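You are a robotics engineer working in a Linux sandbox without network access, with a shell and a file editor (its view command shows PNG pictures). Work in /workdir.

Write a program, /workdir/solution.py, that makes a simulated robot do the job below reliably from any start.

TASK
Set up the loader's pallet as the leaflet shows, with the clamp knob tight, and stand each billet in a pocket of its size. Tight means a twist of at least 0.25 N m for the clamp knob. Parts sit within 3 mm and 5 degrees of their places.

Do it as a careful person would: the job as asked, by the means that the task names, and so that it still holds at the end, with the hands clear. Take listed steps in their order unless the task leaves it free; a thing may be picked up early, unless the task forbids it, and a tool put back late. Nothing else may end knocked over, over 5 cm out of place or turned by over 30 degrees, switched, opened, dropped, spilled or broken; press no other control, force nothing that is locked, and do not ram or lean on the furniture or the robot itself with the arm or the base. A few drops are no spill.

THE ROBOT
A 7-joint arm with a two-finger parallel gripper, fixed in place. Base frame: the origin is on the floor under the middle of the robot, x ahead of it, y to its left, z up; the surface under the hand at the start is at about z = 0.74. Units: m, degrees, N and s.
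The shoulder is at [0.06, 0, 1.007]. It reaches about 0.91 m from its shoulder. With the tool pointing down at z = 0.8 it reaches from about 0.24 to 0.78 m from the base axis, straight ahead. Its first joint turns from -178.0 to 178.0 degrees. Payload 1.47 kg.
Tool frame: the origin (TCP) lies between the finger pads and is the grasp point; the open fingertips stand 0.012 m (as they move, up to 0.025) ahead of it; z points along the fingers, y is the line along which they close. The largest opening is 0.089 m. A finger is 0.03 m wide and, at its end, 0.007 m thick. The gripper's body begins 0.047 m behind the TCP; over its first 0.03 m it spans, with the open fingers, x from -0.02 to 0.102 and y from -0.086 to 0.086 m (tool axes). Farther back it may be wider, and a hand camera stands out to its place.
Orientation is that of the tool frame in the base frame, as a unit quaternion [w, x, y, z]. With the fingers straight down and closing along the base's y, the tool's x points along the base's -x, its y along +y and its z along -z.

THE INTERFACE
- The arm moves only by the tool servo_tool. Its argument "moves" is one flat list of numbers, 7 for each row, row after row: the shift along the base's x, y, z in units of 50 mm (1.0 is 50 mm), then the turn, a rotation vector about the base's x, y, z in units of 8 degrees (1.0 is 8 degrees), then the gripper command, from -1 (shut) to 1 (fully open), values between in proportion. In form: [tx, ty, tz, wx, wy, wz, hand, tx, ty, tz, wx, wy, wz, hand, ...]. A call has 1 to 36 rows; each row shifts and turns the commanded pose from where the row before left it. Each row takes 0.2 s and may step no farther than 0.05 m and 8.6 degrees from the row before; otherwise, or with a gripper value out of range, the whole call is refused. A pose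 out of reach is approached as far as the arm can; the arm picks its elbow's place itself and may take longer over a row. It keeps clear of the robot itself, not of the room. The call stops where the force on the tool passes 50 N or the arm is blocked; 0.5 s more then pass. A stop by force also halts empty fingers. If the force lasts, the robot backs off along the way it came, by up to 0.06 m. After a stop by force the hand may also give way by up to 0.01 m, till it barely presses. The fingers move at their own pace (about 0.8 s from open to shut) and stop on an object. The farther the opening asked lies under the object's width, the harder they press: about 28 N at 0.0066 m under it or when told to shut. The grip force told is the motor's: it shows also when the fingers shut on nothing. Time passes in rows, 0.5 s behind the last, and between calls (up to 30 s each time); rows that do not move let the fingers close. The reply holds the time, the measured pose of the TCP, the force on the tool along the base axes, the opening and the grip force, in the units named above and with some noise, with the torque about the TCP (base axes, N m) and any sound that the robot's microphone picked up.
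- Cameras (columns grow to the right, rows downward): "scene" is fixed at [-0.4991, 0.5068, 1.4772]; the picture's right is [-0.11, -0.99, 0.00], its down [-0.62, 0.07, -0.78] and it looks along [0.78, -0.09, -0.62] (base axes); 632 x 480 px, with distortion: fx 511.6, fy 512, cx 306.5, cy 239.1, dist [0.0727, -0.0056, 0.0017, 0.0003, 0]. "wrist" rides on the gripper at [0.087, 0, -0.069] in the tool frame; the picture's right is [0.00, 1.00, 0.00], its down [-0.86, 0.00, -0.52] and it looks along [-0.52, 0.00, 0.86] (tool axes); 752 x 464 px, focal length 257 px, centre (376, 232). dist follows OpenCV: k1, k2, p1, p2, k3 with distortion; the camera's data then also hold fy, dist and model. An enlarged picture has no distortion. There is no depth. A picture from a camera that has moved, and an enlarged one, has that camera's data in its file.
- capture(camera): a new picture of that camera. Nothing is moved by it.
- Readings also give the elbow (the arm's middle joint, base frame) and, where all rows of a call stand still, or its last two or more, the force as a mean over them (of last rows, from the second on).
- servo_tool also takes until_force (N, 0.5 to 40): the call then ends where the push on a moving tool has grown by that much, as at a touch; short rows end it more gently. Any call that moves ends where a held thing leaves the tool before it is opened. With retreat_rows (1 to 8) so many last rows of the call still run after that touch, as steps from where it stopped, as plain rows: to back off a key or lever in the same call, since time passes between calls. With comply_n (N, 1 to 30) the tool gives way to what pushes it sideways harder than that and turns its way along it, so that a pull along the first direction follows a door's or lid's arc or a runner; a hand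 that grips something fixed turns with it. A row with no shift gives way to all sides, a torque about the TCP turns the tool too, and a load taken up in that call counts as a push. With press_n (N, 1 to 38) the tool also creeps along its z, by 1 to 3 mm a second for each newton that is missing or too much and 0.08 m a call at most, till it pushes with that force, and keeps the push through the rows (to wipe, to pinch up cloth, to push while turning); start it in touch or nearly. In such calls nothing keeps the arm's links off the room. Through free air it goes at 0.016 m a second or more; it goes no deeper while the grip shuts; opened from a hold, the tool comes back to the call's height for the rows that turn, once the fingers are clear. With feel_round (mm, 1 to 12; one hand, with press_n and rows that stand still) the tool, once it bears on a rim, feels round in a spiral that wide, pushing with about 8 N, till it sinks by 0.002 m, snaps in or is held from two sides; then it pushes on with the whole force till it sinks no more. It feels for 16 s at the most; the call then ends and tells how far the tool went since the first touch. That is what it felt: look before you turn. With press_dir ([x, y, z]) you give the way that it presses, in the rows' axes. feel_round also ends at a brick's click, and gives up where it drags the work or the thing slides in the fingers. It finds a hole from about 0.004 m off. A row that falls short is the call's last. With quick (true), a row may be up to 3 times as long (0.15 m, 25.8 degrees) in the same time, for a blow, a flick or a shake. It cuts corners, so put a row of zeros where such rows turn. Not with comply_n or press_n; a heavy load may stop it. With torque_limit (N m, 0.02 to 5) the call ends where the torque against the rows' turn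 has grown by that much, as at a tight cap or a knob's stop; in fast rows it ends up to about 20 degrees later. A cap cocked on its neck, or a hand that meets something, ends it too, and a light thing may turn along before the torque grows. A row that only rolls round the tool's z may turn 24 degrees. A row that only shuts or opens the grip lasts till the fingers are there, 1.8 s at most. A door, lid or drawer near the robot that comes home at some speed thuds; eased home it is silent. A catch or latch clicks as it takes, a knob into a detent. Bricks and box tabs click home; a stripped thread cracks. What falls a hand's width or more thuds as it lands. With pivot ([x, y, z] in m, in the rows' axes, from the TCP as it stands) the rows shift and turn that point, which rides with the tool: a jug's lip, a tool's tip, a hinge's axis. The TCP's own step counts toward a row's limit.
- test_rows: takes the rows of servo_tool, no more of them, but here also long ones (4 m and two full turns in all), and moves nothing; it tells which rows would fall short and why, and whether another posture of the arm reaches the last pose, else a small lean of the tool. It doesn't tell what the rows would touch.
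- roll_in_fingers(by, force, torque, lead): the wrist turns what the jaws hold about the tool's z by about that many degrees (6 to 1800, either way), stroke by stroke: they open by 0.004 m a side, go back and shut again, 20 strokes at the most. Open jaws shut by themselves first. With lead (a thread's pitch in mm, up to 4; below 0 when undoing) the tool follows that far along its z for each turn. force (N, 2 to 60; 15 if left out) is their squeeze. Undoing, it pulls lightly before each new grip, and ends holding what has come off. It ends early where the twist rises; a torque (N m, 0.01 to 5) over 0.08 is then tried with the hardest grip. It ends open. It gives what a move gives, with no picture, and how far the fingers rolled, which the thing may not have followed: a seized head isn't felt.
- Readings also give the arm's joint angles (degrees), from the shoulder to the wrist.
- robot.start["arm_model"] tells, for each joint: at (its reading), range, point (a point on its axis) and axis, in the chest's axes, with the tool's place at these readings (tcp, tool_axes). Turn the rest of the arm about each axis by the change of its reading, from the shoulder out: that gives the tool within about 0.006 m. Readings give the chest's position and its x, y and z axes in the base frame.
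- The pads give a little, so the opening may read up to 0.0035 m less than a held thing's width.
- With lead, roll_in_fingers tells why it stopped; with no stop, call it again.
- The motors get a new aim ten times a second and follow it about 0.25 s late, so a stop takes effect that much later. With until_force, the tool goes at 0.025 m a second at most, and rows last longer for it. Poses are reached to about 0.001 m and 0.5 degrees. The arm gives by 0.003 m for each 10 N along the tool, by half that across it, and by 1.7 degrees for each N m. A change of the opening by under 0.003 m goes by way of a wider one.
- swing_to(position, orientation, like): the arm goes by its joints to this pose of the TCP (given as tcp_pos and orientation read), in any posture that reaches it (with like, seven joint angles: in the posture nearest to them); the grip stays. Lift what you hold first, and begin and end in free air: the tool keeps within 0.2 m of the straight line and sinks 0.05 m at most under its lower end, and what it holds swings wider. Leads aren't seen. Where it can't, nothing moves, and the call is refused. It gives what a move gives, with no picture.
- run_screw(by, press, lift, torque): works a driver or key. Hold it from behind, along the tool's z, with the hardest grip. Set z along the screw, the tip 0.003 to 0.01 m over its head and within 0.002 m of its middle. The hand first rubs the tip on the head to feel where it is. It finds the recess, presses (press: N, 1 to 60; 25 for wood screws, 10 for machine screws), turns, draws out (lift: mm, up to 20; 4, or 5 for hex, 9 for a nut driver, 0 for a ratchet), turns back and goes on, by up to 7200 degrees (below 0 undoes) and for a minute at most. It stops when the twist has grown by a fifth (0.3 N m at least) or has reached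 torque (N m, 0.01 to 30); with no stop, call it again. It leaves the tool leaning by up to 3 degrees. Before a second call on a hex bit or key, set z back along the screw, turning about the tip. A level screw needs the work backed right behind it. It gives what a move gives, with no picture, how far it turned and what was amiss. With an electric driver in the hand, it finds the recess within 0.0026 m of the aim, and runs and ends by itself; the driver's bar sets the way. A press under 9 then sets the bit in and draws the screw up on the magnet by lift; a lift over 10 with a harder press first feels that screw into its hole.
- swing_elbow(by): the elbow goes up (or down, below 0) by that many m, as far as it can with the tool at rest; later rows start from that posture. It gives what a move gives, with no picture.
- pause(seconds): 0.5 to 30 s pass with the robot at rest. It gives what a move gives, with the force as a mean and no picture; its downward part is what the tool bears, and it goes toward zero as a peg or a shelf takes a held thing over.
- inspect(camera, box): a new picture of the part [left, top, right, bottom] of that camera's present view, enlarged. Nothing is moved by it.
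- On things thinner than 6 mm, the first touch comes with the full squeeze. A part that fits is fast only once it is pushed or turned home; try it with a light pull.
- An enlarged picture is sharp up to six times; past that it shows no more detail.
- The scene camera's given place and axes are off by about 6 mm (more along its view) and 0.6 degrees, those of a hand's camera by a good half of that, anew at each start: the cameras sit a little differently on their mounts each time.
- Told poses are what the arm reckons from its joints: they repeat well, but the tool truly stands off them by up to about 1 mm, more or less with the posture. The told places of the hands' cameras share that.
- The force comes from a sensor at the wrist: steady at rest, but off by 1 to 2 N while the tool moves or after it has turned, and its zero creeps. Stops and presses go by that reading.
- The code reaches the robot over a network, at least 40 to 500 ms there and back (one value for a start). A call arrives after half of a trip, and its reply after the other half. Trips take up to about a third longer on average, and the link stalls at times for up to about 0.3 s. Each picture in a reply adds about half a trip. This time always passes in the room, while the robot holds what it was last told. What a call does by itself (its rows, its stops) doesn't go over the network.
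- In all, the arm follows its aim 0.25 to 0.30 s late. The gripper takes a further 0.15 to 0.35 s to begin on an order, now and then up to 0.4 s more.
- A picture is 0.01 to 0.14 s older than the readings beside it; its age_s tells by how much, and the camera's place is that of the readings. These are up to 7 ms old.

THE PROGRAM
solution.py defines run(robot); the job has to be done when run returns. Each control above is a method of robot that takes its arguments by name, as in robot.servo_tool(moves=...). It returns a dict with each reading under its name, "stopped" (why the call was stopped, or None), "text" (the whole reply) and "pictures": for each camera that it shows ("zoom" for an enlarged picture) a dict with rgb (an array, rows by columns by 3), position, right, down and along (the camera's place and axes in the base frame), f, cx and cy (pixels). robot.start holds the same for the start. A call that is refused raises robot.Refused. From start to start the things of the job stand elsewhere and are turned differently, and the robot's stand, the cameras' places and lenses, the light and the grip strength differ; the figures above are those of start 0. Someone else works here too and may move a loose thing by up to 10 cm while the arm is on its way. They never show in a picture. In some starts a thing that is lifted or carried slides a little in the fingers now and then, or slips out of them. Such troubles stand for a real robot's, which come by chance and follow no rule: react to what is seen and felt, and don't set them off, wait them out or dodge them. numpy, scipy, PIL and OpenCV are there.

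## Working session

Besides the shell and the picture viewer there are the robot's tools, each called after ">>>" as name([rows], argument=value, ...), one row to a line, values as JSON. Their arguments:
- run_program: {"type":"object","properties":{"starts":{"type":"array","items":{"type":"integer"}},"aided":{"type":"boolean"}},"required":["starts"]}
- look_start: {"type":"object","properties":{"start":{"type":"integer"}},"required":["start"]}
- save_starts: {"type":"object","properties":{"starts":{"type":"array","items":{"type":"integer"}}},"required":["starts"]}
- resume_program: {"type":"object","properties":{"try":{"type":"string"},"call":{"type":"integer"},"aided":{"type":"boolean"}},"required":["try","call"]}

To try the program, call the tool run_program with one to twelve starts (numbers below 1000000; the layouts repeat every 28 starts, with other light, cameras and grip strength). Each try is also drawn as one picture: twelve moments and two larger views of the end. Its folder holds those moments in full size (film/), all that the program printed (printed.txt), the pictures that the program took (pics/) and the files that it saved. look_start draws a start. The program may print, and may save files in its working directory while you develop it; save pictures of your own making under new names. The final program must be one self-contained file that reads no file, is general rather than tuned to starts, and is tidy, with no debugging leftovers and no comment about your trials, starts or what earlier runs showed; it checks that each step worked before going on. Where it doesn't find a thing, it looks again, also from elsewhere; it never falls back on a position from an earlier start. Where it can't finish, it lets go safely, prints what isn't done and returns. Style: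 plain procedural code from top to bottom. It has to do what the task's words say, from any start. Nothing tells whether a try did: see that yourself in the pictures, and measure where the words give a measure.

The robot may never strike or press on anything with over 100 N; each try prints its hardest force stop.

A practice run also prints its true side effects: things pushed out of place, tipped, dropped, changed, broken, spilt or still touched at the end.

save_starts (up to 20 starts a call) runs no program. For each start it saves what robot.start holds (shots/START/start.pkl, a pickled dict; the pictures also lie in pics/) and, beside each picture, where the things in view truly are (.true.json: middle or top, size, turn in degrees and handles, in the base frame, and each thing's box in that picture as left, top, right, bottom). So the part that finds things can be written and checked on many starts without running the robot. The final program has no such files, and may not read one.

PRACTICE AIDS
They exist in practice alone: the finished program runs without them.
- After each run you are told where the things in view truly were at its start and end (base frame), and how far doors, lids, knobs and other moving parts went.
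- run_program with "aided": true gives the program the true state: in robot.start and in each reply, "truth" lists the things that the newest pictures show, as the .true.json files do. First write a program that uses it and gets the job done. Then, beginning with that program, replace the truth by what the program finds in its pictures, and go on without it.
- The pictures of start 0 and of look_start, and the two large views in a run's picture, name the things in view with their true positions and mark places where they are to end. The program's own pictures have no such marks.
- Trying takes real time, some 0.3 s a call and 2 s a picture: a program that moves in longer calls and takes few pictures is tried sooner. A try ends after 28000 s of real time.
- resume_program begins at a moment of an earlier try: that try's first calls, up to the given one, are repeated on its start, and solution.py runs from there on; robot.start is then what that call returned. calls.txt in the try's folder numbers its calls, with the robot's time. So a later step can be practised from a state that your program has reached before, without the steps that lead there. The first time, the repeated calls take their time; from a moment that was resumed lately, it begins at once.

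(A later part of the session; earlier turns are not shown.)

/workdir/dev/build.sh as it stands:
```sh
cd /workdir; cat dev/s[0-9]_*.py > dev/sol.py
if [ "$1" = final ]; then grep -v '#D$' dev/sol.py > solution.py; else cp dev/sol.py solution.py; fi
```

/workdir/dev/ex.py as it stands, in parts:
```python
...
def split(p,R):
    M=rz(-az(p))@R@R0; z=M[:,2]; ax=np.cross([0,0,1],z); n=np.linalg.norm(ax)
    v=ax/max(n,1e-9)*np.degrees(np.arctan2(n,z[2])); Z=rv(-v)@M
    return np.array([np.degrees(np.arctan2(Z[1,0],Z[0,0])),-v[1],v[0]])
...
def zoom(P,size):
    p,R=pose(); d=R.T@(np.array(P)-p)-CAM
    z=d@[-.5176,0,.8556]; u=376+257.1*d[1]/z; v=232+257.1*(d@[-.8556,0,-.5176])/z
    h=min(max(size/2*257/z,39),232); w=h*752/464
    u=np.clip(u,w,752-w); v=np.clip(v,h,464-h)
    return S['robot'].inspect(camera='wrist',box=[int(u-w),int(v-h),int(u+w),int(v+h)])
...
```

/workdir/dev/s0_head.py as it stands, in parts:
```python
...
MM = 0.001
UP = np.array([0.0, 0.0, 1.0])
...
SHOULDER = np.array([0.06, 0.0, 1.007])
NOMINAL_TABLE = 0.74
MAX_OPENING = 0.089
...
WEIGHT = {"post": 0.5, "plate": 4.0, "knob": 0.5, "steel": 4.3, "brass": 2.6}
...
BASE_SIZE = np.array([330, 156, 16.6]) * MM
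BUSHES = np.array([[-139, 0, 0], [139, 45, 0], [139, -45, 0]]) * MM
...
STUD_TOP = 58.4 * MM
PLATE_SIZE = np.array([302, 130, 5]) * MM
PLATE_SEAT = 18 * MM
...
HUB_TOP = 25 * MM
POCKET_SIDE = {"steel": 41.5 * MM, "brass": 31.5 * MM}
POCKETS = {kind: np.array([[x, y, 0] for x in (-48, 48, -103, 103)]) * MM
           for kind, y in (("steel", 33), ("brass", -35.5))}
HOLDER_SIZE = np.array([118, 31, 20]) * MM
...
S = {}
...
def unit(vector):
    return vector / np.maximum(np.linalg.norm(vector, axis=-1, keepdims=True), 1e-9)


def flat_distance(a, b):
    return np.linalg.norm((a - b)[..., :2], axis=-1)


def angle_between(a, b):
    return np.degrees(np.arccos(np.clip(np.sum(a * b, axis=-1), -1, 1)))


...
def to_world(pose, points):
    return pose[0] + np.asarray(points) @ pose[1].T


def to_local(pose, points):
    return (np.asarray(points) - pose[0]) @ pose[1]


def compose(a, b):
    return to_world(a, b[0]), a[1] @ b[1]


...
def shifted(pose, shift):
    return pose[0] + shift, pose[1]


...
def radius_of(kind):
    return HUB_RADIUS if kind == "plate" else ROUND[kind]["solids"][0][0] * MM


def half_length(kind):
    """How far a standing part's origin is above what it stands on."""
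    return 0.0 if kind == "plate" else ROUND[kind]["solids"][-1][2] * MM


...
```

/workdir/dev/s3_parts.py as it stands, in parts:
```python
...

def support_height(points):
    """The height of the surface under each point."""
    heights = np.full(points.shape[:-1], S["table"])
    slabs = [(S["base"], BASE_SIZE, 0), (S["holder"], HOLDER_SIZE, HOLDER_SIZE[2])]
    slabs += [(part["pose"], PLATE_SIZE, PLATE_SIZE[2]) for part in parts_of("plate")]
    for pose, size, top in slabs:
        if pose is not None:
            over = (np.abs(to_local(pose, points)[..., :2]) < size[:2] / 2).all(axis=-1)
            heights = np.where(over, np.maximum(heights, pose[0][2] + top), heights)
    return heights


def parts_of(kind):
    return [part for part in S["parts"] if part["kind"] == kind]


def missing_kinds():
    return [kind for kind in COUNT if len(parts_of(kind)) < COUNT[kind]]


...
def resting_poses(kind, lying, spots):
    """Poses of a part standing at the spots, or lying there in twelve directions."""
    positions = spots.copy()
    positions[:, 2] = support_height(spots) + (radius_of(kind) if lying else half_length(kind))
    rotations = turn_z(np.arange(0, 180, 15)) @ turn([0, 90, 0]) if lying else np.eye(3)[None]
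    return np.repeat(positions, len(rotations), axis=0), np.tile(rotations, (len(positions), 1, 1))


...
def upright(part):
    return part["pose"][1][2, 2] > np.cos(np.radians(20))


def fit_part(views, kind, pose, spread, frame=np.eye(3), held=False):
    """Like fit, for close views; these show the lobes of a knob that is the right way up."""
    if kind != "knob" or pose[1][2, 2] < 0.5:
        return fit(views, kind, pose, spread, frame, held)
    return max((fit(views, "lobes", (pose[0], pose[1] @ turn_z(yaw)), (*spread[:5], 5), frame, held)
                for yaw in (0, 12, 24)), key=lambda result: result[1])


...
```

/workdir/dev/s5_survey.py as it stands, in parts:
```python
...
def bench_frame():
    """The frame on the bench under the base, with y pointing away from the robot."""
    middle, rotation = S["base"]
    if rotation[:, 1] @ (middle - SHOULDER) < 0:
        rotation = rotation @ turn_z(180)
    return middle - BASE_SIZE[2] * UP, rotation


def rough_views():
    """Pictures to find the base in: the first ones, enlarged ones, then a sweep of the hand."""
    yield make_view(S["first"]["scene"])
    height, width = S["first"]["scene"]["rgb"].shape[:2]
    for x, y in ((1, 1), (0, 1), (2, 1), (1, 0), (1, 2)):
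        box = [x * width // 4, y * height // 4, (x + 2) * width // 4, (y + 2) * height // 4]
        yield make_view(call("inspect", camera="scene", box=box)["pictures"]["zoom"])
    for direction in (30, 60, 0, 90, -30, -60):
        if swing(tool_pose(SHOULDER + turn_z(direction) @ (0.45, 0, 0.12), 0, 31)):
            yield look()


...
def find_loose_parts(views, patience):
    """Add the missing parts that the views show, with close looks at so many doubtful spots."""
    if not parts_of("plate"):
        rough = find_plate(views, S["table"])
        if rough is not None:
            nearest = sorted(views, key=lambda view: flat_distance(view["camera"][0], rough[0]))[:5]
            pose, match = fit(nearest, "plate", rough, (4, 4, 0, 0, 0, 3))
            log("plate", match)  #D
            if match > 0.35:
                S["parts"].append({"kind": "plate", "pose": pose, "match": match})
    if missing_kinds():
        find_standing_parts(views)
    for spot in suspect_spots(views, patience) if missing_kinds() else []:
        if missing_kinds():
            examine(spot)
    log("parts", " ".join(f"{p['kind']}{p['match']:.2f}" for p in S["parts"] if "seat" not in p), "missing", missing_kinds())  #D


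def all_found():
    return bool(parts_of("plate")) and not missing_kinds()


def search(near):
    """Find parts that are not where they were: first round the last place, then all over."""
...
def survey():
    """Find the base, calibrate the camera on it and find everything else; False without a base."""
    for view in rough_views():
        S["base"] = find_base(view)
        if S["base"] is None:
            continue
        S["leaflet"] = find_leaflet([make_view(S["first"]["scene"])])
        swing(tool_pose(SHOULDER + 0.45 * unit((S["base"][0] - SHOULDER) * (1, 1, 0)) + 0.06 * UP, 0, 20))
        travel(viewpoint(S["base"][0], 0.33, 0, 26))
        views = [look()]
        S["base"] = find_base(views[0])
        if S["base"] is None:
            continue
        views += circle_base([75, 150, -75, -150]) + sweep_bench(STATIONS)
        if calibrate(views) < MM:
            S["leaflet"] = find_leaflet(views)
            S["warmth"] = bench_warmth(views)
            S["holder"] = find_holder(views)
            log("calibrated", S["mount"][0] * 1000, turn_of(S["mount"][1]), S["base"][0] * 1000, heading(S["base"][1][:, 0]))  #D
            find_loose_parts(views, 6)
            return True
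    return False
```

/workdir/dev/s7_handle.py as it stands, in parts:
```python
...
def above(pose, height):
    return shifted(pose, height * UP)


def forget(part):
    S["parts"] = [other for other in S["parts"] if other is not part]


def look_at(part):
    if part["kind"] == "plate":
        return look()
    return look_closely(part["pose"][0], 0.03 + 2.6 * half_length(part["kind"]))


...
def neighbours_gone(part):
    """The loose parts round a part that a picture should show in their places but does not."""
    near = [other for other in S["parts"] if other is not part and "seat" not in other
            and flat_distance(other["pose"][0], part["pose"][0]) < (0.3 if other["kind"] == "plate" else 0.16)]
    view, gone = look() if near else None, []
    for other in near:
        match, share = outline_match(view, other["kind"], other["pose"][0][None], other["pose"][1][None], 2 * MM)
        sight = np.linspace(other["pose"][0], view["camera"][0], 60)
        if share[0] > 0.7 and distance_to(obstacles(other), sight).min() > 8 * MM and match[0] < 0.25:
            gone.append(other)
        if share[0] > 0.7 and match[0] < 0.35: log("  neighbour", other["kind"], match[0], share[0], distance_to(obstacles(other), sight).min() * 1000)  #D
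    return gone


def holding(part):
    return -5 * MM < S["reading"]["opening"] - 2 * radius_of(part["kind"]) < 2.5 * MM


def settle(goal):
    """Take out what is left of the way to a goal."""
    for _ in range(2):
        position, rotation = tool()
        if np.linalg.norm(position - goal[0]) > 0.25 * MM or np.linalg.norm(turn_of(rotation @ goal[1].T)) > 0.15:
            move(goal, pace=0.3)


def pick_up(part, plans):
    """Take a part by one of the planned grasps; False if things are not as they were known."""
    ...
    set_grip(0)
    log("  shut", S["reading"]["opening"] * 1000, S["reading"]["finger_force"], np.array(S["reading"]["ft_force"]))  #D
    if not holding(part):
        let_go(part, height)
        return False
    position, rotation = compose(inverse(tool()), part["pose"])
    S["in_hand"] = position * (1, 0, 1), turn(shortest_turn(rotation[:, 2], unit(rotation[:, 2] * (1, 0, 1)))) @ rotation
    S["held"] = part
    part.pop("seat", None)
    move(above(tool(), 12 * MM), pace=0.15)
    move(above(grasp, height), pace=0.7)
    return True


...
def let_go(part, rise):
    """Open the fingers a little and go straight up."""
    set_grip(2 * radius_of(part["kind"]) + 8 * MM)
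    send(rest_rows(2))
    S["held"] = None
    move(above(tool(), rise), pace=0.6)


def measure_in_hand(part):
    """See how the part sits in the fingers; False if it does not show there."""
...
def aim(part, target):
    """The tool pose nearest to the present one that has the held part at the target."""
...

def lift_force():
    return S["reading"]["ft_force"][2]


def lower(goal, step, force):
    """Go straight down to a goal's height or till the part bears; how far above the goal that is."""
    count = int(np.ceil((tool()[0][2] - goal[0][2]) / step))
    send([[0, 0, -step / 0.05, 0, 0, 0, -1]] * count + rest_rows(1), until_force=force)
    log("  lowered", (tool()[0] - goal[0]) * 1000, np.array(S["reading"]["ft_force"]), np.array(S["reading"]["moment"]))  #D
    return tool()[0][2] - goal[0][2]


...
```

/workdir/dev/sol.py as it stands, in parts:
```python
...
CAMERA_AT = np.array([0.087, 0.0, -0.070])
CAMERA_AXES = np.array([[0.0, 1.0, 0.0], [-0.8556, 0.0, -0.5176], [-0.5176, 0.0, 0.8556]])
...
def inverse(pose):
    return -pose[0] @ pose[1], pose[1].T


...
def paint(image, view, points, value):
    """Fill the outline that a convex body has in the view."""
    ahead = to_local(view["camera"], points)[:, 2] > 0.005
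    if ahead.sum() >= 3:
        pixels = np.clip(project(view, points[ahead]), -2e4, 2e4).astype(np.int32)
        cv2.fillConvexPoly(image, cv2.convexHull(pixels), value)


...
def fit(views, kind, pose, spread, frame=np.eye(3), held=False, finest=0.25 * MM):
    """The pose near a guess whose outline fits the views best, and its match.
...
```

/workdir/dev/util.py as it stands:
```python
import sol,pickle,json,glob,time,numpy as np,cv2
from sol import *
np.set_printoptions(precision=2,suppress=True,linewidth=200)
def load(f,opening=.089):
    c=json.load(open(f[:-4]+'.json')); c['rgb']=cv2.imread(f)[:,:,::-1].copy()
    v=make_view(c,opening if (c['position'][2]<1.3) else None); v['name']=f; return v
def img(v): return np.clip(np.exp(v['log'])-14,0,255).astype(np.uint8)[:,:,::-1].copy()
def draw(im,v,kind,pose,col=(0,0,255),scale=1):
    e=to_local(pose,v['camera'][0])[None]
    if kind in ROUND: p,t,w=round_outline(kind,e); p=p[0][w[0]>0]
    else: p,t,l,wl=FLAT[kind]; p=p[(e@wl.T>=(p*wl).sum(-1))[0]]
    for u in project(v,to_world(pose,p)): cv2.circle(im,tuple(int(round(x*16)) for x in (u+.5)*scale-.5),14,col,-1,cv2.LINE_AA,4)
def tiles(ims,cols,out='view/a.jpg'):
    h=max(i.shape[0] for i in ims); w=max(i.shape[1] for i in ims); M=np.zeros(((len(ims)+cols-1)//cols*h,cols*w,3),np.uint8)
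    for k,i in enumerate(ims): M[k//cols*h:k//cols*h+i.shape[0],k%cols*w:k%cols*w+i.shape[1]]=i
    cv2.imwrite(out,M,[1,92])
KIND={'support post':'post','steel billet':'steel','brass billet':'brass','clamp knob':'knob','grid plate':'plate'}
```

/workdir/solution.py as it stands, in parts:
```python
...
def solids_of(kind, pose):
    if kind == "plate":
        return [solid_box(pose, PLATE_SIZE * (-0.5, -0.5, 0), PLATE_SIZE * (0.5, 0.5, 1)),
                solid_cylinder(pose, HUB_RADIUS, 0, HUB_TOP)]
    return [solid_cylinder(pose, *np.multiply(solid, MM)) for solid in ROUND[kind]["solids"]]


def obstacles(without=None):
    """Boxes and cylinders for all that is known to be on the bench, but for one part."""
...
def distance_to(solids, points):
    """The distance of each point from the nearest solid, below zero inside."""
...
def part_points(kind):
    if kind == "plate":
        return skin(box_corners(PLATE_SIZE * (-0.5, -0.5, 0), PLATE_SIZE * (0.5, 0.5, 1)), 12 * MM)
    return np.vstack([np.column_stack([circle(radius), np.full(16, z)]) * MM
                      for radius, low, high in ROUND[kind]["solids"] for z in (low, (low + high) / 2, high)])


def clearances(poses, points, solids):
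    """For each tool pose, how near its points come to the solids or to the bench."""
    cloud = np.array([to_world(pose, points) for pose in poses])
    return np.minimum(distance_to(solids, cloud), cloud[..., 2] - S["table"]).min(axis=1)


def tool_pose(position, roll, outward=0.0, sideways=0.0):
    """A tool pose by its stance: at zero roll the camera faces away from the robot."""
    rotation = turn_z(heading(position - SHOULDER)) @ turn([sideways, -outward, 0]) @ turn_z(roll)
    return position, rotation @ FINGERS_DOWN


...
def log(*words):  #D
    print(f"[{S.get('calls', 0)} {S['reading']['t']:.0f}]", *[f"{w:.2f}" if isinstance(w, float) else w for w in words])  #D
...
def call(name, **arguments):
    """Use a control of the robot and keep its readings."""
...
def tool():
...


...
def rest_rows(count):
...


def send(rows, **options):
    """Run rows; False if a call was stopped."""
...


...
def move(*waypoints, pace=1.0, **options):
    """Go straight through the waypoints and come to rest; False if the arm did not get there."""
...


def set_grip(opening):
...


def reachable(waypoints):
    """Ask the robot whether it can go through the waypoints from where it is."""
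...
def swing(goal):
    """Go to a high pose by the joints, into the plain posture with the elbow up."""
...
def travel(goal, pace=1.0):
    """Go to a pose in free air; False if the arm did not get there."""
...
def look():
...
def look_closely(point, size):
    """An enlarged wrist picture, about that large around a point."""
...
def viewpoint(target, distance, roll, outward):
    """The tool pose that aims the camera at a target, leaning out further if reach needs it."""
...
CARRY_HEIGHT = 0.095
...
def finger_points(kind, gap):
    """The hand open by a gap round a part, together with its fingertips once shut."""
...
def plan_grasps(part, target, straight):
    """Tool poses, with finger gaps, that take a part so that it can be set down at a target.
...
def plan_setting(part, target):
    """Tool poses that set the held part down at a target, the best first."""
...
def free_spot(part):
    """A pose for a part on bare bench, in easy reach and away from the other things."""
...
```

```bash
cd /workdir
python - <<'E'
s=open('dev/s3_parts.py').read()
a=s.index('def support_height'); b=s.index('def parts_of')
s=s[:a]+'''def support_height(points, radius=1.0):
    """The height of the surface on which something of that radius stands at each point."""
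    heights = np.full(points.shape[:-1], S["table"])
    slabs = [(S["base"], BASE_SIZE, 0), (S["holder"], HOLDER_SIZE, HOLDER_SIZE[2])]
    slabs += [(part["pose"], PLATE_SIZE, PLATE_SIZE[2]) for part in parts_of("plate")]
    for pose, size, top in slabs:
        if pose is None:
            continue
        local = to_local(pose, points)[..., :2]
        over = (np.abs(local) < size[:2] / 2).all(axis=-1)
        for kind in POCKETS if size is PLATE_SIZE else []:
            for pocket in POCKETS[kind]:
                play = POCKET_SIDE[kind] / 2 - radius
                over &= (play < 0) | (np.abs(local - pocket[:2]).max(axis=-1) > play + 2.5 * MM)
        heights = np.where(over, np.maximum(heights, pose[0][2] + top), heights)
    return heights


'''+s[b:]
s=s.replace('''    positions[:, 2] = support_height(spots) + (radius_of(kind) if lying else half_length(kind))
''','''    positions[:, 2] = (support_height(spots) + radius_of(kind) if lying
                       else support_height(spots, radius_of(kind)) + half_length(kind))
''')
s=s.replace('''def missing_kinds():''','''def loose_parts():
    return [part for part in S["parts"] if "step" not in part]


def missing_kinds():''')
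open('dev/s3_parts.py','w').write(s)
s=open('dev/s5_survey.py').read()
s=s.replace('''for p in S["parts"] if "seat" not in p)''','''for p in loose_parts())''')
s=s.replace('''def rough_views():''','''def swing_home():
    """Hold the hand high between robot and base, with the arm in its plain posture."""
    return swing(tool_pose(SHOULDER + 0.45 * unit((S["base"][0] - SHOULDER) * (1, 1, 0)) + 0.06 * UP, 0, 20))


def rough_views():''')
s=s.replace('''        swing(tool_pose(SHOULDER + 0.45 * unit((S["base"][0] - SHOULDER) * (1, 1, 0)) + 0.06 * UP, 0, 20))
        travel''','''        swing_home()
        travel''')
open('dev/s5_survey.py','w').write(s)

s=open('dev/s7_handle.py').read()
s=s.replace('''for other in S["parts"] if other is not part and "seat" not in other''','''for other in loose_parts() if other is not part''')
s=s.replace('part.pop("seat", None)','part.pop("step", None)')
a=s.index('def lift_force')
s=s[:a]+'''def lower(part, goal, force):
    """Go straight down to a goal's height or till the part bears."""
    step = 1.2 * MM
    count = int(np.ceil((tool()[0][2] - goal[0][2]) / step))
    send([[0, 0, -step / 0.05, 0, 0, 0, -1]] * count + rest_rows(1), until_force=force + WEIGHT[part["kind"]])


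def feel_for_hole(goal):
    """Let the part feel round on a rim until it sinks in, then take the push off."""
    call("servo_tool", moves=np.ravel(rest_rows(6)).tolist(), press_n=9, press_dir=[0, 0, -1], feel_round=4)
    log("  felt", (tool()[0] - goal[0]) * 1000, S["reading"]["text"].split("chest axes")[1].split("\\n")[1:])  #D
    send([[0, 0, 3 * MM / 0.05, 0, 0, 0, -1]] + rest_rows(1))


def line_up(part, target, height):
    """Bring the held part exactly over the target at a height; False if it is lost."""
    if holding(part):
        move(above(aim(part, target), height + 5 * MM), pace=0.3, until_force=6 + WEIGHT[part["kind"]])
    if not (holding(part) and measure_in_hand(part)):
        return False
    move(above(aim(part, target), height), pace=0.2)
    settle(above(aim(part, target), height))
    return holding(part)


def seat(part, target, entries):
    """Lower the held part to the target, past the heights at which it has to enter something."""
    for attempt in range(3):
        for entry in entries[-1:] if attempt else entries:
            if not line_up(part, target, entry + 4 * MM):
                return False
        goal = aim(part, target)
        # Where the fingertips would touch down first, a post is let slide the last bit by itself.
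        room = clearances([above(goal, k * MM) for k in range(5)], finger_points(part["kind"], 8 * MM), obstacles(part))
        short = np.count_nonzero(room < 1.2 * MM) * MM
        deepest = above(goal, short if short else -5 * MM)
        enough = THREAD_START + 3 * MM if part["kind"] == "knob" else short + 2.2 * MM
        log("  hanging", np.array(S["reading"]["ft_force"]), (tool()[0] - goal[0]) * 1000, "short", short * 1000)  #D
        for force in (5, 11):
            if force > 5 and attempt and entries[-1] > 0:
                feel_for_hole(goal)
            lower(part, deepest, force)
            left = tool()[0][2] - goal[0][2]
            log("  lowered", (tool()[0] - goal[0]) * 1000, np.array(S["reading"]["ft_force"]), np.array(S["reading"]["moment"]))  #D
            if left < enough or not holding(part):
                return holding(part)
    return False


def carry_height(part, target):
    return S["table"] + CARRY_HEIGHT + half_length(part["kind"]) - target[0][2]


def carry(part, target):
    """Carry the held part to above a target; False if there is no way or it is lost."""
    height = carry_height(part, target)
    for goal in plan_setting(part, above(target, 4 * MM * (part["kind"] == "post")))[:8] if holding(part) else []:
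        if reachable([above(goal, height), goal]):
            return travel(above(goal, height), pace=0.7) and holding(part)
    return False


def lose(part):
    """Give up the hold on a part that is gone or out of control, and look for it."""
    place = tool()[0]
    log("LOST", part["kind"], S["reading"]["opening"] * 1000, place)  #D
    let_go(part, 0.06)
    forget(part)
    search(place)


def put_aside(part, spot):
    """Stand the held part on the bench; False if it was lost on the way."""
    if not (carry(part, spot) and seat(part, spot, [0])):
        if holding(part) and measure_in_hand(part):
            lower(part, shifted(tool(), (S["table"] + 0.02 - tool()[0][2]) * UP), 5)
        lose(part)
        return False
    let_go(part, carry_height(part, spot))
    part["pose"] = spot
    return True


# ---------------------------------------------------------------- checking and tightening

def seen_at(part, target):
    """Whether a close look shows the part upright at the target."""
    part["pose"] = target
    spread = (1, 1, 1, 0.7, 0.7, 0.5) if part["kind"] == "plate" else (1, 1, 1, 1.5, 1.5, 0)
    pose, match = fit_part([look_at(part)], part["kind"], target, spread)
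    log("  check", part["kind"], match, (pose[0] - target[0]) * 1000, angle_between(pose[1][:, 2], UP))  #D
    return (match > 0.38 and np.linalg.norm(pose[0] - target[0]) < 2.8 * MM
            and angle_between(pose[1][:, 2], UP) < (1 if part["kind"] == "plate" else 4.5))


def knob_height(target):
    """How far the knob on the stud is above its seat, or None if it does not show there."""
    view = look_closely(target[0] + 4 * MM * UP, 0.08)
    pose, match = fit_part([view], "knob", above(target, 4 * MM), (0.3, 0.3, 4, 0, 0, 0))
    log("  knob", match, (pose[0] - target[0]) * 1000)  #D
    return pose[0][2] - target[0][2] if match > 0.45 else None


def roll(angle, torque):
    """Turn the knob with the fingers; whether that ended on the twist asked for."""
    reply = call("roll_in_fingers", by=angle, force=15, torque=torque, lead=np.copysign(THREAD_PITCH, angle))
    S["grip"] = reply["opening"]
    log("  rolled", reply.get("fingers rolled"), reply.get("strokes"), reply["joint angles"])  #D
    return "torque" in (reply["stopped"] or "")


def screw_down(target):
    """Run the knob down the stud and tighten it; False if it does not end tight on the plate."""
    before = np.inf
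    for _ in range(6):
        resists, height = roll(1080, 0.35), knob_height(target)
        if height is None or resists or height > before - 0.7 * MM:
            break
        before = height
    if height is None or height > 2 * MM:
        return False
    # A weak grip slides before the higher twists are reached; the lowest is still above what is asked.
    return any(roll(60, torque) for torque in (0.43, 0.36, 0.3))


'''
open('dev/s7_handle.py','w').write(s)
s=open('dev/s0_head.py').read()
s=s.replace('''POCKET_SIDE =''','''THREAD_START = 9 * MM
THREAD_PITCH = 1.25
POCKET_SIDE =''')
open('dev/s0_head.py','w').write(s)
E
cat > dev/s9_run.py <<'E'
# ---------------------------------------------------------------- the job

# The leaflet's steps: the part, its seat about the base's top and the heights at which it enters something.
STEPS = ([("post", bush + 9 * MM * UP, [9 * MM]) for bush in BUSHES]
         + [("plate", PLATE_SEAT * UP, [STUD_TOP - PLATE_SEAT, 9 * MM]),
            ("knob", (PLATE_SEAT + HUB_TOP + 11 * MM) * UP, [STUD_TOP - PLATE_SEAT - HUB_TOP])]
         + [(kind, pocket + 22.5 * MM * UP, [PLATE_SEAT + PLATE_SIZE[2]]) for kind in POCKETS for pocket in POCKETS[kind]])
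NAMES = {"post": "support post", "plate": "grid plate", "knob": "clamp knob", "steel": "steel billet", "brass": "brass billet"}


def seat_of(step):
    return compose(S["base"], (STEPS[step][1], np.eye(3)))


def open_steps():
    return [step for step in range(len(STEPS)) if all(part.get("step") != step for part in S["parts"])]


def gap_between(part, other):
    return distance_to(solids_of(other["kind"], other["pose"]), to_world(part["pose"], part_points(part["kind"]))).min()


def move_aside(part):
    """Stand a part on free bench; False if there is no way to take it."""
    spot = free_spot(part)
    plans = plan_grasps(part, spot, False)
    log("ASIDE", part["kind"], to_local(bench_frame(), spot[0]) * 1000)  #D
    if plans and pick_up(part, plans):
        put_aside(part, spot)
    return bool(plans)


def make_way(step):
    """Move aside a loose part that lies where a step's part is to go; False if there is none."""
    kind = STEPS[step][0]
    for other in loose_parts():
        heights = (0, -0.01, 0.02) if kind == "plate" else (0, 0.02)
        if (other["kind"] != kind or other["kind"] in POCKETS and not upright(other)) and any(
                gap_between(other, {"kind": kind, "pose": above(seat_of(step), height)}) < 2 * MM for height in heights):
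            return move_aside(other)
    return False


def install(part, step):
    """Bring the held part into its seat and check that it is there."""
    kind, _, entries = STEPS[step]
    target = seat_of(step)
    if not (carry(part, target) and seat(part, target, entries)):
        if holding(part):
            move(above(tool(), max(0, S["table"] + CARRY_HEIGHT + 0.04 - tool()[0][2])), pace=0.4)
        put_aside(part, free_spot(part))
        return
    if kind == "knob" and not screw_down(target):
        if knob_height(target) is not None:
            roll(-1800, 0.6)
            roll(-720, 0.6)
            set_grip(0)
            move(above(tool(), 0.04), pace=0.2)
        put_aside(part, free_spot(part))
        return
    let_go(part, carry_height(part, target) - 15 * MM)
    if seen_at(part, target):
        part["step"] = step
    else:
        forget(part)
        search(target[0])


def work_on(step):
    """One go at a step: install a part for it, or else improve the situation."""
    kind, target = STEPS[step][0], seat_of(step)
    if not all_found():
        search(target[0])
    if make_way(step):
        return
    parts = sorted((part for part in loose_parts() if part["kind"] == kind),
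                   key=lambda part: flat_distance(part["pose"][0], target[0]) + (not upright(part))
                   + max(flat_distance(part["pose"][0], SHOULDER) - 0.7, 0) * 5)
    for part in parts:
        if upright(part) or kind == "post":
            plans = plan_grasps(part, above(target, 0 if upright(part) else 4 * MM), kind == "knob")
            if plans:
                if pick_up(part, plans):
                    install(part, step)
                return
    # None can go straight to the seat: stand one in a better place, or take away what hems it in.
    for part in parts:
        around = sorted((other for other in loose_parts() if other is not part), key=lambda other: gap_between(part, other))
        if any(move_aside(thing) for thing in [part] + around[:2]):
            return


def run(robot):
    import pickle  #D
    np.set_printoptions(precision=2, suppress=True, linewidth=200)  #D
    S.clear()
    S.update(robot=robot, reading=robot.start, first=robot.start.get("pictures"), grip=MAX_OPENING, held=None, parts=[],
             mount=(np.zeros(3), np.eye(3)), table=NOMINAL_TABLE, leaflet=None, holder=None)
    if RESUME: S.update(pickle.load(open(RESUME, "rb")))  #D
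    if not RESUME:  #D
     if not survey(): return  #D
    goes = [0] * len(STEPS)
    while open_steps():
        step = open_steps()[0]
        goes[step] += 1
        if goes[step] > 6:
            break
        pickle.dump({k: v for k, v in S.items() if k not in ("robot", "reading")}, open(f"state{S['calls']}.pkl", "wb"))  #D
        log("STEP", step, STEPS[step][0], "go", goes[step], S["reading"]["joint angles"])  #D
        work_on(step)
    set_grip(MAX_OPENING)
    travel(viewpoint(S["base"][0], 0.3, 0, 26))
    look()
    print("not done:", [NAMES[STEPS[step][0]] for step in open_steps()])
RESUME = None  #D
E
sh dev/build.sh; python -c "
import ast;ast.parse(open('/workdir/solution.py').read())"
```

```text
(no output)
```

>>> run_program(starts=[5])

```text
start 5: the program ran to its end; ended at 769 s after 364 calls; force stops 0; side effects: none; picture: runs/016_start5/film.png
truly, at the start (base frame, m): support post middle [0.433, 0.264, 0.758], turned 90.0 degrees; support post middle [0.468, 0.202, 0.758], turned -75.0 degrees; support post middle [0.148, 0.532, 0.758], turned 91.0 degrees; grid plate middle [0.063, 0.708, 0.752], turned -123.0 degrees; steel billet middle [0.187, 0.354, 0.762], turned -149.0 degrees; steel billet middle [0.572, 0.333, 0.762], turned 139.0 degrees; steel billet middle [0.51, 0.282, 0.762], turned -118.0 degrees; steel billet middle [0.555, 0.174, 0.762], turned 64.0 degrees; brass billet middle [0.346, 0.325, 0.762], turned 104.0 degrees; brass billet middle [0.688, 0.33, 0.762], turned -80.0 degrees; brass billet middle [0.547, 0.398, 0.762], turned -33.0 degrees; brass billet middle [0.626, 0.36, 0.762], turned 169.0 degrees; clamp knob middle [0.265, 0.277, 0.751], turned 167.0 degrees; pallet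 base middle [0.35, 0.491, 0.777], turned -45.0 degrees
truly, at the end (base frame, m): support post middle [0.48, 0.425, 0.765], turned 104.0 degrees; support post middle [0.417, 0.361, 0.765], turned -60.0 degrees; support post middle [0.252, 0.589, 0.765], turned 89.0 degrees; grid plate middle [0.35, 0.491, 0.786], turned -45.0 degrees; steel billet middle [0.339, 0.549, 0.778], turned -164.0 degrees; steel billet middle [0.407, 0.481, 0.778], turned 139.0 degrees; steel billet middle [0.3, 0.587, 0.778], turned -43.0 degrees; steel billet middle [0.446, 0.442, 0.778], turned 154.0 degrees; brass billet middle [0.292, 0.499, 0.778], turned 133.0 degrees; brass billet middle [0.398, 0.393, 0.778], turned -65.0 degrees; brass billet middle [0.359, 0.432, 0.778], turned -18.0 degrees; brass billet middle [0.252, 0.539, 0.778], turned -146.0 degrees; clamp knob middle [0.35, 0.491, 0.81], turned 109.0 degrees; pallet base middle [0.35, 0.491, 0.777], turned -45.0 degrees; leaflet middle [0.47, 0.778, 0.873], turned -63.0 degrees
he tool changed by as much as was asked; the commanded pose now lies on the row's line, as far along as the tool got 
[301 663]   lowered [-0.79 -0.02 19.63] [ 0.3 -0.2 -2.8] [-0.01  0.03 -0.01]
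[303 665]   in hand 0.83 [ 0.02  0.3  -0.42] [-0.   -0.12 -0.  ]
[306 669]   hanging [ 0.2  0.1 -2.4] [ 0.49 -0.39 27.61] short 0.00
[306 672]    servo_tool stopped: stopped in row 10: the force on the tool changed by as much as was asked; the commanded pose now lies on the row's line, as far along as the tool got 
[307 672]   lowered [-0.41 -0.79 19.71] [-0.1 -0.3 -2.3] [0.05 0.   0.02]
[307 675]    servo_tool stopped: stopped in row 6: it sank and bears again, or is held from two sides; the commanded pose is now the measured one 
[308 675]   felt [-1.31 -2.09 -0.79] ['stopped in row 6: it sank and bears again, or is held from two sides; the commanded pose is now the measured one']
[310 679]   lowered [-0.81 -1.19 -0.99] [-1.7 -3.   5. ] [0.   0.05 0.  ]
[314 684]   check brass 0.72 [-0.38 -0.39  0.39] 0.15
[314 684] STEP 11 brass go 1 [58.8, 16.2, -3.7, 114.0, 1.5, 49.2, -6.0]
[314 684] plans brass 8 2.04 [-2.45 -0.    0.  ] 14.00 [ 0.    0.   28.67]
[318 687]   seen brass 0.89 [-0.24 -0.28  0.  ]
[321 694]   seen brass 0.87 [-0.43  0.13  0.  ]
[324 698]   shut 29.90 27.70 [ 0.6 -0.5  0.2]
[330 710]   in hand 0.85 [ 0.66 -0.54 -0.33] [ 0.  -0.2  0. ]
[333 714]   hanging [ 0.2  0.3 -2.4] [ 0.27  0.17 27.63] short 0.00
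[333 720]    servo_tool stopped: stopped in row 28: the force on the tool changed by as much as was asked; the commanded pose now lies on the row's line, as far along as the tool got 
[334 720]   lowered [-0.23 -0.13 -0.97] [-0.5 -0.9 -1.8] [ 0.07 -0.06 -0.01]
[338 724]   check brass 0.67 [-0.45 -1.45 -1.95] 2.89
[338 724] STEP 12 brass go 1 [67.7, 24.4, 3.0, 101.0, -1.1, 54.3, -3.7]
[338 724] plans brass 14 2.70 [ 2.29 11.99  0.48] 14.00 [-1.25  0.   30.54]
[341 730]   seen brass 0.91 [-0.37 -0.34  0.  ]
[344 736]   seen brass 0.85 [-0.07  0.26  0.  ]
[347 740]   shut 29.90 27.60 [ 0.1  0.2 -0.3]
[353 750]   in hand 0.85 [-0.25 -0.52 -0.2 ] [ 0.   -0.07 -0.  ]
[356 754]   hanging [-0.4 -0.1 -2.8] [-0.29 -0.61 27.27] short 0.00
[356 760]    servo_tool stopped: stopped in row 28: the force on the tool changed by as much as was asked; the commanded pose now lies on the row's line, as far along as the tool got 
[357 760]   lowered [ 0.01 -0.21 -0.23] [-0.2  0.  -2.5] [-0.03  0.    0.  ]
[361 765]   check brass 0.74 [ 0.25 -0.26 -0.64] 0.37
not done: []
```

```bash
cd /workdir; cat > dev/show.sh <<'E'
# compact log
grep -v "servo_tool stopped: stopped in row [0-9]*: the force on the tool changed" $1/printed.txt | cut -c1-170
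E
sh dev/show.sh runs/016_start5 | grep -v "seen\|shut\|plans" | head -90
```

```text
[23 45] calibrated [ 2.04 -0.25  9.57] [ 0.1  -0.38  0.1 ] [349.22 490.51 756.93] -44.97
[23 45] plate 0.73
[23 45] parts plate0.73 steel0.77 steel0.77 brass0.76 steel0.75 brass0.73 post0.73 steel0.72 brass0.71 brass0.71 knob0.63 post0.60 post0.53 missing []
[23 45] STEP 0 post go 1 [52.0, 11.3, -7.1, 112.9, 1.5, 29.5, -0.7]
[39 76]   in hand 0.69 [-0.22 -0.41 -0.41] [-0.   0.8  0. ]
[42 80]   hanging [ 0.1 -0.2 -0.6] [ 0.29 -0.45 13.24] short 0.00
[43 84]   lowered [ 0.19  0.05 -0.36] [0.5 0.  0.3] [-0.04  0.08  0.  ]
[47 88]   check post 0.82 [0.33 0.78 0.26] 1.23
[47 88] STEP 1 post go 1 [67.6, 36.5, 5.8, 84.0, -3.6, 61.2, -0.5]
[63 113]   in hand 0.70 [-0.64 -0.51  0.79] [-0.    0.94 -0.  ]
[66 117]   hanging [-0.2 -0.1 -0.7] [-0.79  0.07 13.42] short 0.00
[67 121]   lowered [-0.09  0.37 -0.38] [0.4 0.6 1. ] [ 0.   -0.01  0.  ]
[71 125]   check post 0.87 [0.03 0.29 0.02] 0.99
[71 125] STEP 2 post go 1 [49.3, 31.0, -4.9, 92.9, 3.0, 57.0, -1.4]
[87 149]   in hand 0.71 [ 0.3  -0.76  0.2 ] [-0.    0.59 -0.  ]
[90 153]   hanging [ 0.  -0.1 -0.5] [ 0.07 -0.04 12.06] short 0.00
[91 156]   lowered [-0.63  0.36 -0.74] [-0.3  0.1  0.8] [-0.02  0.   -0.01]
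[95 161]   check post 0.89 [0.59 0.5  0.53] 0.65
[95 161] STEP 3 plate go 1 [49.0, 14.9, -3.8, 117.3, 1.5, 48.2, -0.8]
[110 185]   in hand 0.79 [ 0.33  0.07 -0.46] [0.15 0.51 1.04]
[115 191]   in hand 0.78 [ 0.35 -0.8  -0.06] [-0.1   0.26  0.09]
[118 195]   hanging [ 0.5  0.6 -4.6] [-0.1   0.06 12.93] short 0.00
[119 199]   lowered [-0.4   0.16  0.03] [-0.4  0.  -2.4] [ 0.05 -0.05  0.05]
[123 203]   check plate 0.78 [ 0.03 -0.22 -0.07] 0.25
[123 203] STEP 4 knob go 1 [53.6, 36.7, 6.2, 82.8, -0.9, 73.1, 12.7]
[139 226]   in hand 0.85 [ 0.83 -0.75 -0.17] [ -0.14   0.35 -36.6 ]
[142 230]   hanging [-0.4 -0.6 -0.3] [ 0.74 -0.28 19.47] short 0.00
[143 233]   lowered [-0.16  0.22  8.07] [-0.1  0.4  0.2] [-0.05  0.03  0.01]
[144 301]   rolled 1080.00 7 [76.2, 29.4, -19.8, 100.9, 13.1, 52.8, 170.2]
[145 301]   knob 0.88 [0.43 0.53 3.8 ]
[146 367]   rolled 910.00 6 [85.0, 31.7, -30.5, 100.8, 21.0, 53.7, 175.3]
[147 367]   knob 0.85 [0.51 0.56 0.22]
[147 395]    roll_in_fingers stopped: the twist at the wrist rose to the torque asked for 
[148 395]   rolled 146.00 3 [76.7, 29.4, -20.4, 101.6, 14.1, 51.8, 141.9]
[149 395]   knob 0.83 [ 0.36  0.62 -0.7 ]
[149 409]    roll_in_fingers stopped: the twist at the wrist rose to the torque asked for 
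[150 409]   rolled 1.00 2 [78.8, 29.8, -22.8, 101.4, 15.3, 52.3, 156.0]
[154 413]   check knob 0.89 [ 0.25  0.12 -0.39] 0.54
[154 413] STEP 5 steel go 1 [79.0, 28.1, -23.2, 100.5, 14.2, 54.8, 156.7]
[169 440]   in hand 0.85 [ 0.56 -0.43 -0.97] [-0.    0.06  0.  ]
[172 444]   hanging [ 0.2 -0.7 -4.5] [-0.57 -0.93 27.03] short 0.00
[173 451]   lowered [-0.37  0.37 -0.37] [-2.3 -1.6  4. ] [-0.13  0.   -0.02]
[177 456]   check steel 0.78 [-0.27  0.6  -0.05] 0.23
[177 456] STEP 6 steel go 1 [70.5, 33.7, -9.6, 87.8, 6.0, 58.9, -0.4]
[193 479]   in hand 0.84 [ 0.44 -0.15 -0.54] [0.   0.15 0.  ]
[194 481]   hanging [ 0.3  0.2 -4.3] [-0.01  0.03 27.23] short 0.00
[195 488]   lowered [-0.51  0.43 -0.87] [ 0.1  0.  -2.1] [-0.03 -0.02  0.01]
[199 492]   check steel 0.74 [ 0.13  0.61 -0.29] 0.22
[199 492] STEP 7 steel go 1 [67.2, 29.6, -15.7, 94.3, 9.2, 57.4, 18.4]
[215 518]   in hand 0.86 [ 0.56 -0.33 -0.33] [0.   0.19 0.  ]
[218 522]   hanging [-0.1 -0.4 -3.8] [ 0.27 -1.18 27.17] short 0.00
[219 528]   lowered [ 0.37 -0.48 -0.63] [ 0.9 -0.3  3.9] [-0.06  0.09  0.02]
[223 534]   check steel 0.72 [-0.06  0.03 -0.4 ] 0.30
[223 534] STEP 8 steel go 1 [68.5, 37.1, -1.2, 81.5, 1.1, 61.3, -38.0]
[238 559]   in hand 0.88 [ 1.13 -0.33 -0.53] [ 0.   -0.04 -0.  ]
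[241 563]   hanging [ 0.3  0.2 -4.9] [ 0.01 -0.01 27.49] short 0.00
[242 566]   lowered [ 0.21 -0.11 18.69] [-0.5 -0.2 -4.9] [ 0.01 -0.07  0.  ]
[243 571]   lowered [ 0.51  0.19 -0.81] [-0.9 -1.3  2.7] [-0.14  0.2   0.02]
[247 577]   check steel 0.72 [ 0.03  0.44 -0.62] 0.72
[247 577] STEP 9 brass go 1 [52.6, 27.7, -4.7, 96.6, 3.1, 55.6, -58.1]
[262 600]   in hand 0.79 [ 0.43 -0.56 -0.36] [-0.   -0.13  0.  ]
[265 604]   hanging [ 0.  -0.1 -2.3] [ 0.21 -0.51 26.46] short 0.00
[266 607]   lowered [-0.09 -0.41 20.46] [-0.1  0.4 -2.8] [-0.1   0.03 -0.01]
[267 609]   lowered [-0.79 -0.21 19.76] [ 0.3 -0.3 -2.4] [0.04 0.05 0.01]
[269 611]   in hand 0.81 [ 0.28 -0.09 -0.19] [ 0.   -0.38 -0.  ]
[272 615]   hanging [-0.5  0.1 -3. ] [ 0.39  0.57 27.01] short 0.00
[273 618]   lowered [ 0.39 -0.83 20.11] [-0.1 -0.1 -2.5] [-0.06  0.02  0.  ]
[273 622]    servo_tool stopped: stopped in row 6: it sank and bears again, or is held from two sides; the commanded pose is now the measured one 
[274 622]   felt [ 0.19 -1.63 -0.89] ['stopped in row 6: it sank and bears again, or is held from two sides; the commanded pose is now the measured one']
[276 625]   lowered [ 0.49 -1.13 -0.99] [-2.2 -5.2  9. ] [-0.15  0.1   0.  ]
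[280 630]   check brass 0.65 [ 0.63 -0.88 -0.51] 0.78
[280 630] STEP 10 brass go 1 [65.7, 20.3, -0.9, 108.2, 0.9, 50.6, -10.6]
[296 654]   in hand 0.83 [ 0.66 -0.61 -0.56] [ 0.   -0.16 -0.  ]
[299 658]   hanging [-0.2  0.1 -2.6] [-0.89 -0.32 27.13] short 0.00
[300 661]   lowered [-0.89 -0.12 19.53] [-0.2 -0.1 -2.7] [-0.02 -0.04  0.  ]
[301 663]   lowered [-0.79 -0.02 19.63] [ 0.3 -0.2 -2.8] [-0.01  0.03 -0.01]
[303 665]   in hand 0.83 [ 0.02  0.3  -0.42] [-0.   -0.12 -0.  ]
[306 669]   hanging [ 0.2  0.1 -2.4] [ 0.49 -0.39 27.61] short 0.00
[307 672]   lowered [-0.41 -0.79 19.71] [-0.1 -0.3 -2.3] [0.05 0.   0.02]
[307 675]    servo_tool stopped: stopped in row 6: it sank and bears again, or is held from two sides; the commanded pose is now the measured one 
[308 675]   felt [-1.31 -2.09 -0.79] ['stopped in row 6: it sank and bears again, or is held from two sides; the commanded pose is now the measured one']
[310 679]   lowered [-0.81 -1.19 -0.99] [-1.7 -3.   5. ] [0.   0.05 0.  ]
[314 684]   check brass 0.72 [-0.38 -0.39  0.39] 0.15
[314 684] STEP 11 brass go 1 [58.8, 16.2, -3.7, 114.0, 1.5, 49.2, -6.0]
[330 710]   in hand 0.85 [ 0.66 -0.54 -0.33] [ 0.  -0.2  0. ]
[333 714]   hanging [ 0.2  0.3 -2.4] [ 0.27  0.17 27.63] short 0.00
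[334 720]   lowered [-0.23 -0.13 -0.97] [-0.5 -0.9 -1.8] [ 0.07 -0.06 -0.01]
[338 724]   check brass 0.67 [-0.45 -1.45 -1.95] 2.89
[338 724] STEP 12 brass go 1 [67.7, 24.4, 3.0, 101.0, -1.1, 54.3, -3.7]
[353 750]   in hand 0.85 [-0.25 -0.52 -0.2 ] [ 0.   -0.07 -0.  ]
```

View /workdir/runs/016_start5/film.png

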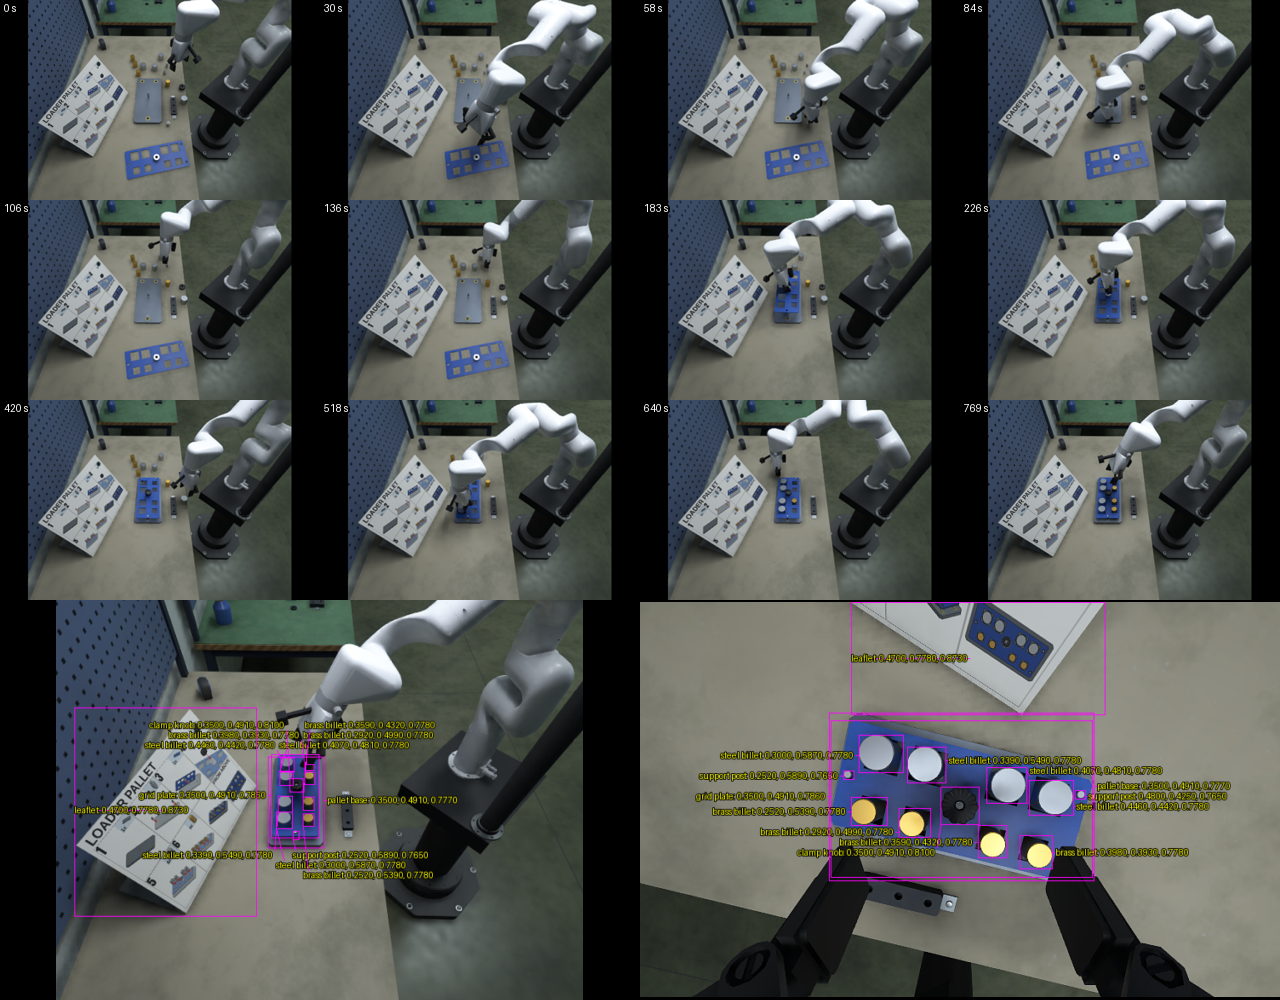

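```bash
cd /workdir && ls runs/016_start5/*.pkl | tr '\n' ' '; cat > dev/t8.py <<'E'
from util import *
S.update(pickle.load(open('runs/016_start5/state280.pkl','rb')))
Z=sorted(glob.glob('runs/016_start5/pics/*zoom.png')); ims=[]
for f in Z[-36:]:
    v=load(f,.03); tl=compose(v['told'],inverse((CAMERA_AT,CAMERA_AXES.T)))
    loc=to_local(S['base'],tl[0])*1000
    if abs(loc[0])<110 and abs(loc[1])<40 and 75<loc[2]<90:
        kind='brass' if loc[1]<0 else 'steel'; v=load(f,2*radius_of(kind))
        b,m=fit([v],kind,(to_world(tl,(0,0,.0285)),np.eye(3)),(1,1,1,0,0,0),held=True)
        paint(v['free'],v,to_world(b,1.05*part_points(kind)),0)
        p,m2=fit([v],'plate',seat_of(3),(.8,.8,0,0,0,0)); p3,m3=fit([v],'plate',seat_of(3),(.8,.8,.8,0,0,0))
        print(f[-12:],kind,'billet',to_local(S['base'],b[0])*1000,round(m,2),'plate',to_local(S['base'],p[0])*1000,round(m2,2),to_local(S['base'],p3[0])*1000,round(m3,2))
        im=img(v); draw(im,v,'plate',seat_of(3)); ims.append(im)
tiles(ims[3:7],2)
E
python dev/t8.py
```

```text
runs/016_start5/state123.pkl runs/016_start5/state154.pkl runs/016_start5/state177.pkl runs/016_start5/state199.pkl runs/016_start5/state223.pkl runs/016_start5/state23.pkl runs/016_start5/state247.pkl runs/016_start5/state280.pkl runs/016_start5/state314.pkl runs/016_start5/state338.pkl runs/016_start5/state47.pkl runs/016_start5/state71.pkl runs/016_start5/state95.pkl 181_zoom.png steel billet [-0.8   1.26 41.76] 0.26 plate [ 0.68 -0.49 18.  ] 0.35 [ 0.29 -0.22 17.46] 0.37
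202_zoom.png steel billet [-48.41  32.75  55.25] 0.83 plate [ 0.31 -0.13 18.  ] 0.41 [ 0.33 -0.1  18.06] 0.41
228_zoom.png steel billet [48.   34.   54.88] 0.84 plate [ 0.49 -0.03 18.  ] 0.46 [ 0.49 -0.02 18.03] 0.46
251_zoom.png steel billet [-103.86   33.09   55.53] 0.86 plate [ 0.52 -0.13 18.  ] 0.36 [ 0.46 -0.05 18.15] 0.36
276_zoom.png steel billet [101.84  33.03  54.54] 0.88 plate [ 0.39  0.07 18.  ] 0.17 [ 0.18  0.24 18.4 ] 0.18
301_zoom.png brass billet [-47.94 -35.56  55.02] 0.81 plate [ 0.45 -0.36 18.  ] 0.18 [ 0.49 -0.92 17.21] 0.19
309_zoom.png brass billet [-48.15 -34.96  55.3 ] 0.83 plate [ 0.56 -0.61 18.  ] 0.19 [ 0.58 -0.74 17.79] 0.19
337_zoom.png brass billet [ 47.54 -34.98  54.79] 0.83 plate [ 0.37 -0.13 18.  ] 0.19 [ 0.81 -0.54 17.32] 0.2
344_zoom.png brass billet [ 48.32 -35.16  55.07] 0.82 plate [ 0.48 -0.13 18.  ] 0.2 [ 0.67 -0.38 17.57] 0.2
372_zoom.png brass billet [-103.19  -35.7    55.03] 0.85 plate [ 0.32 -0.14 18.  ] 0.15 [ 0.46 -0.49 17.41] 0.16
```

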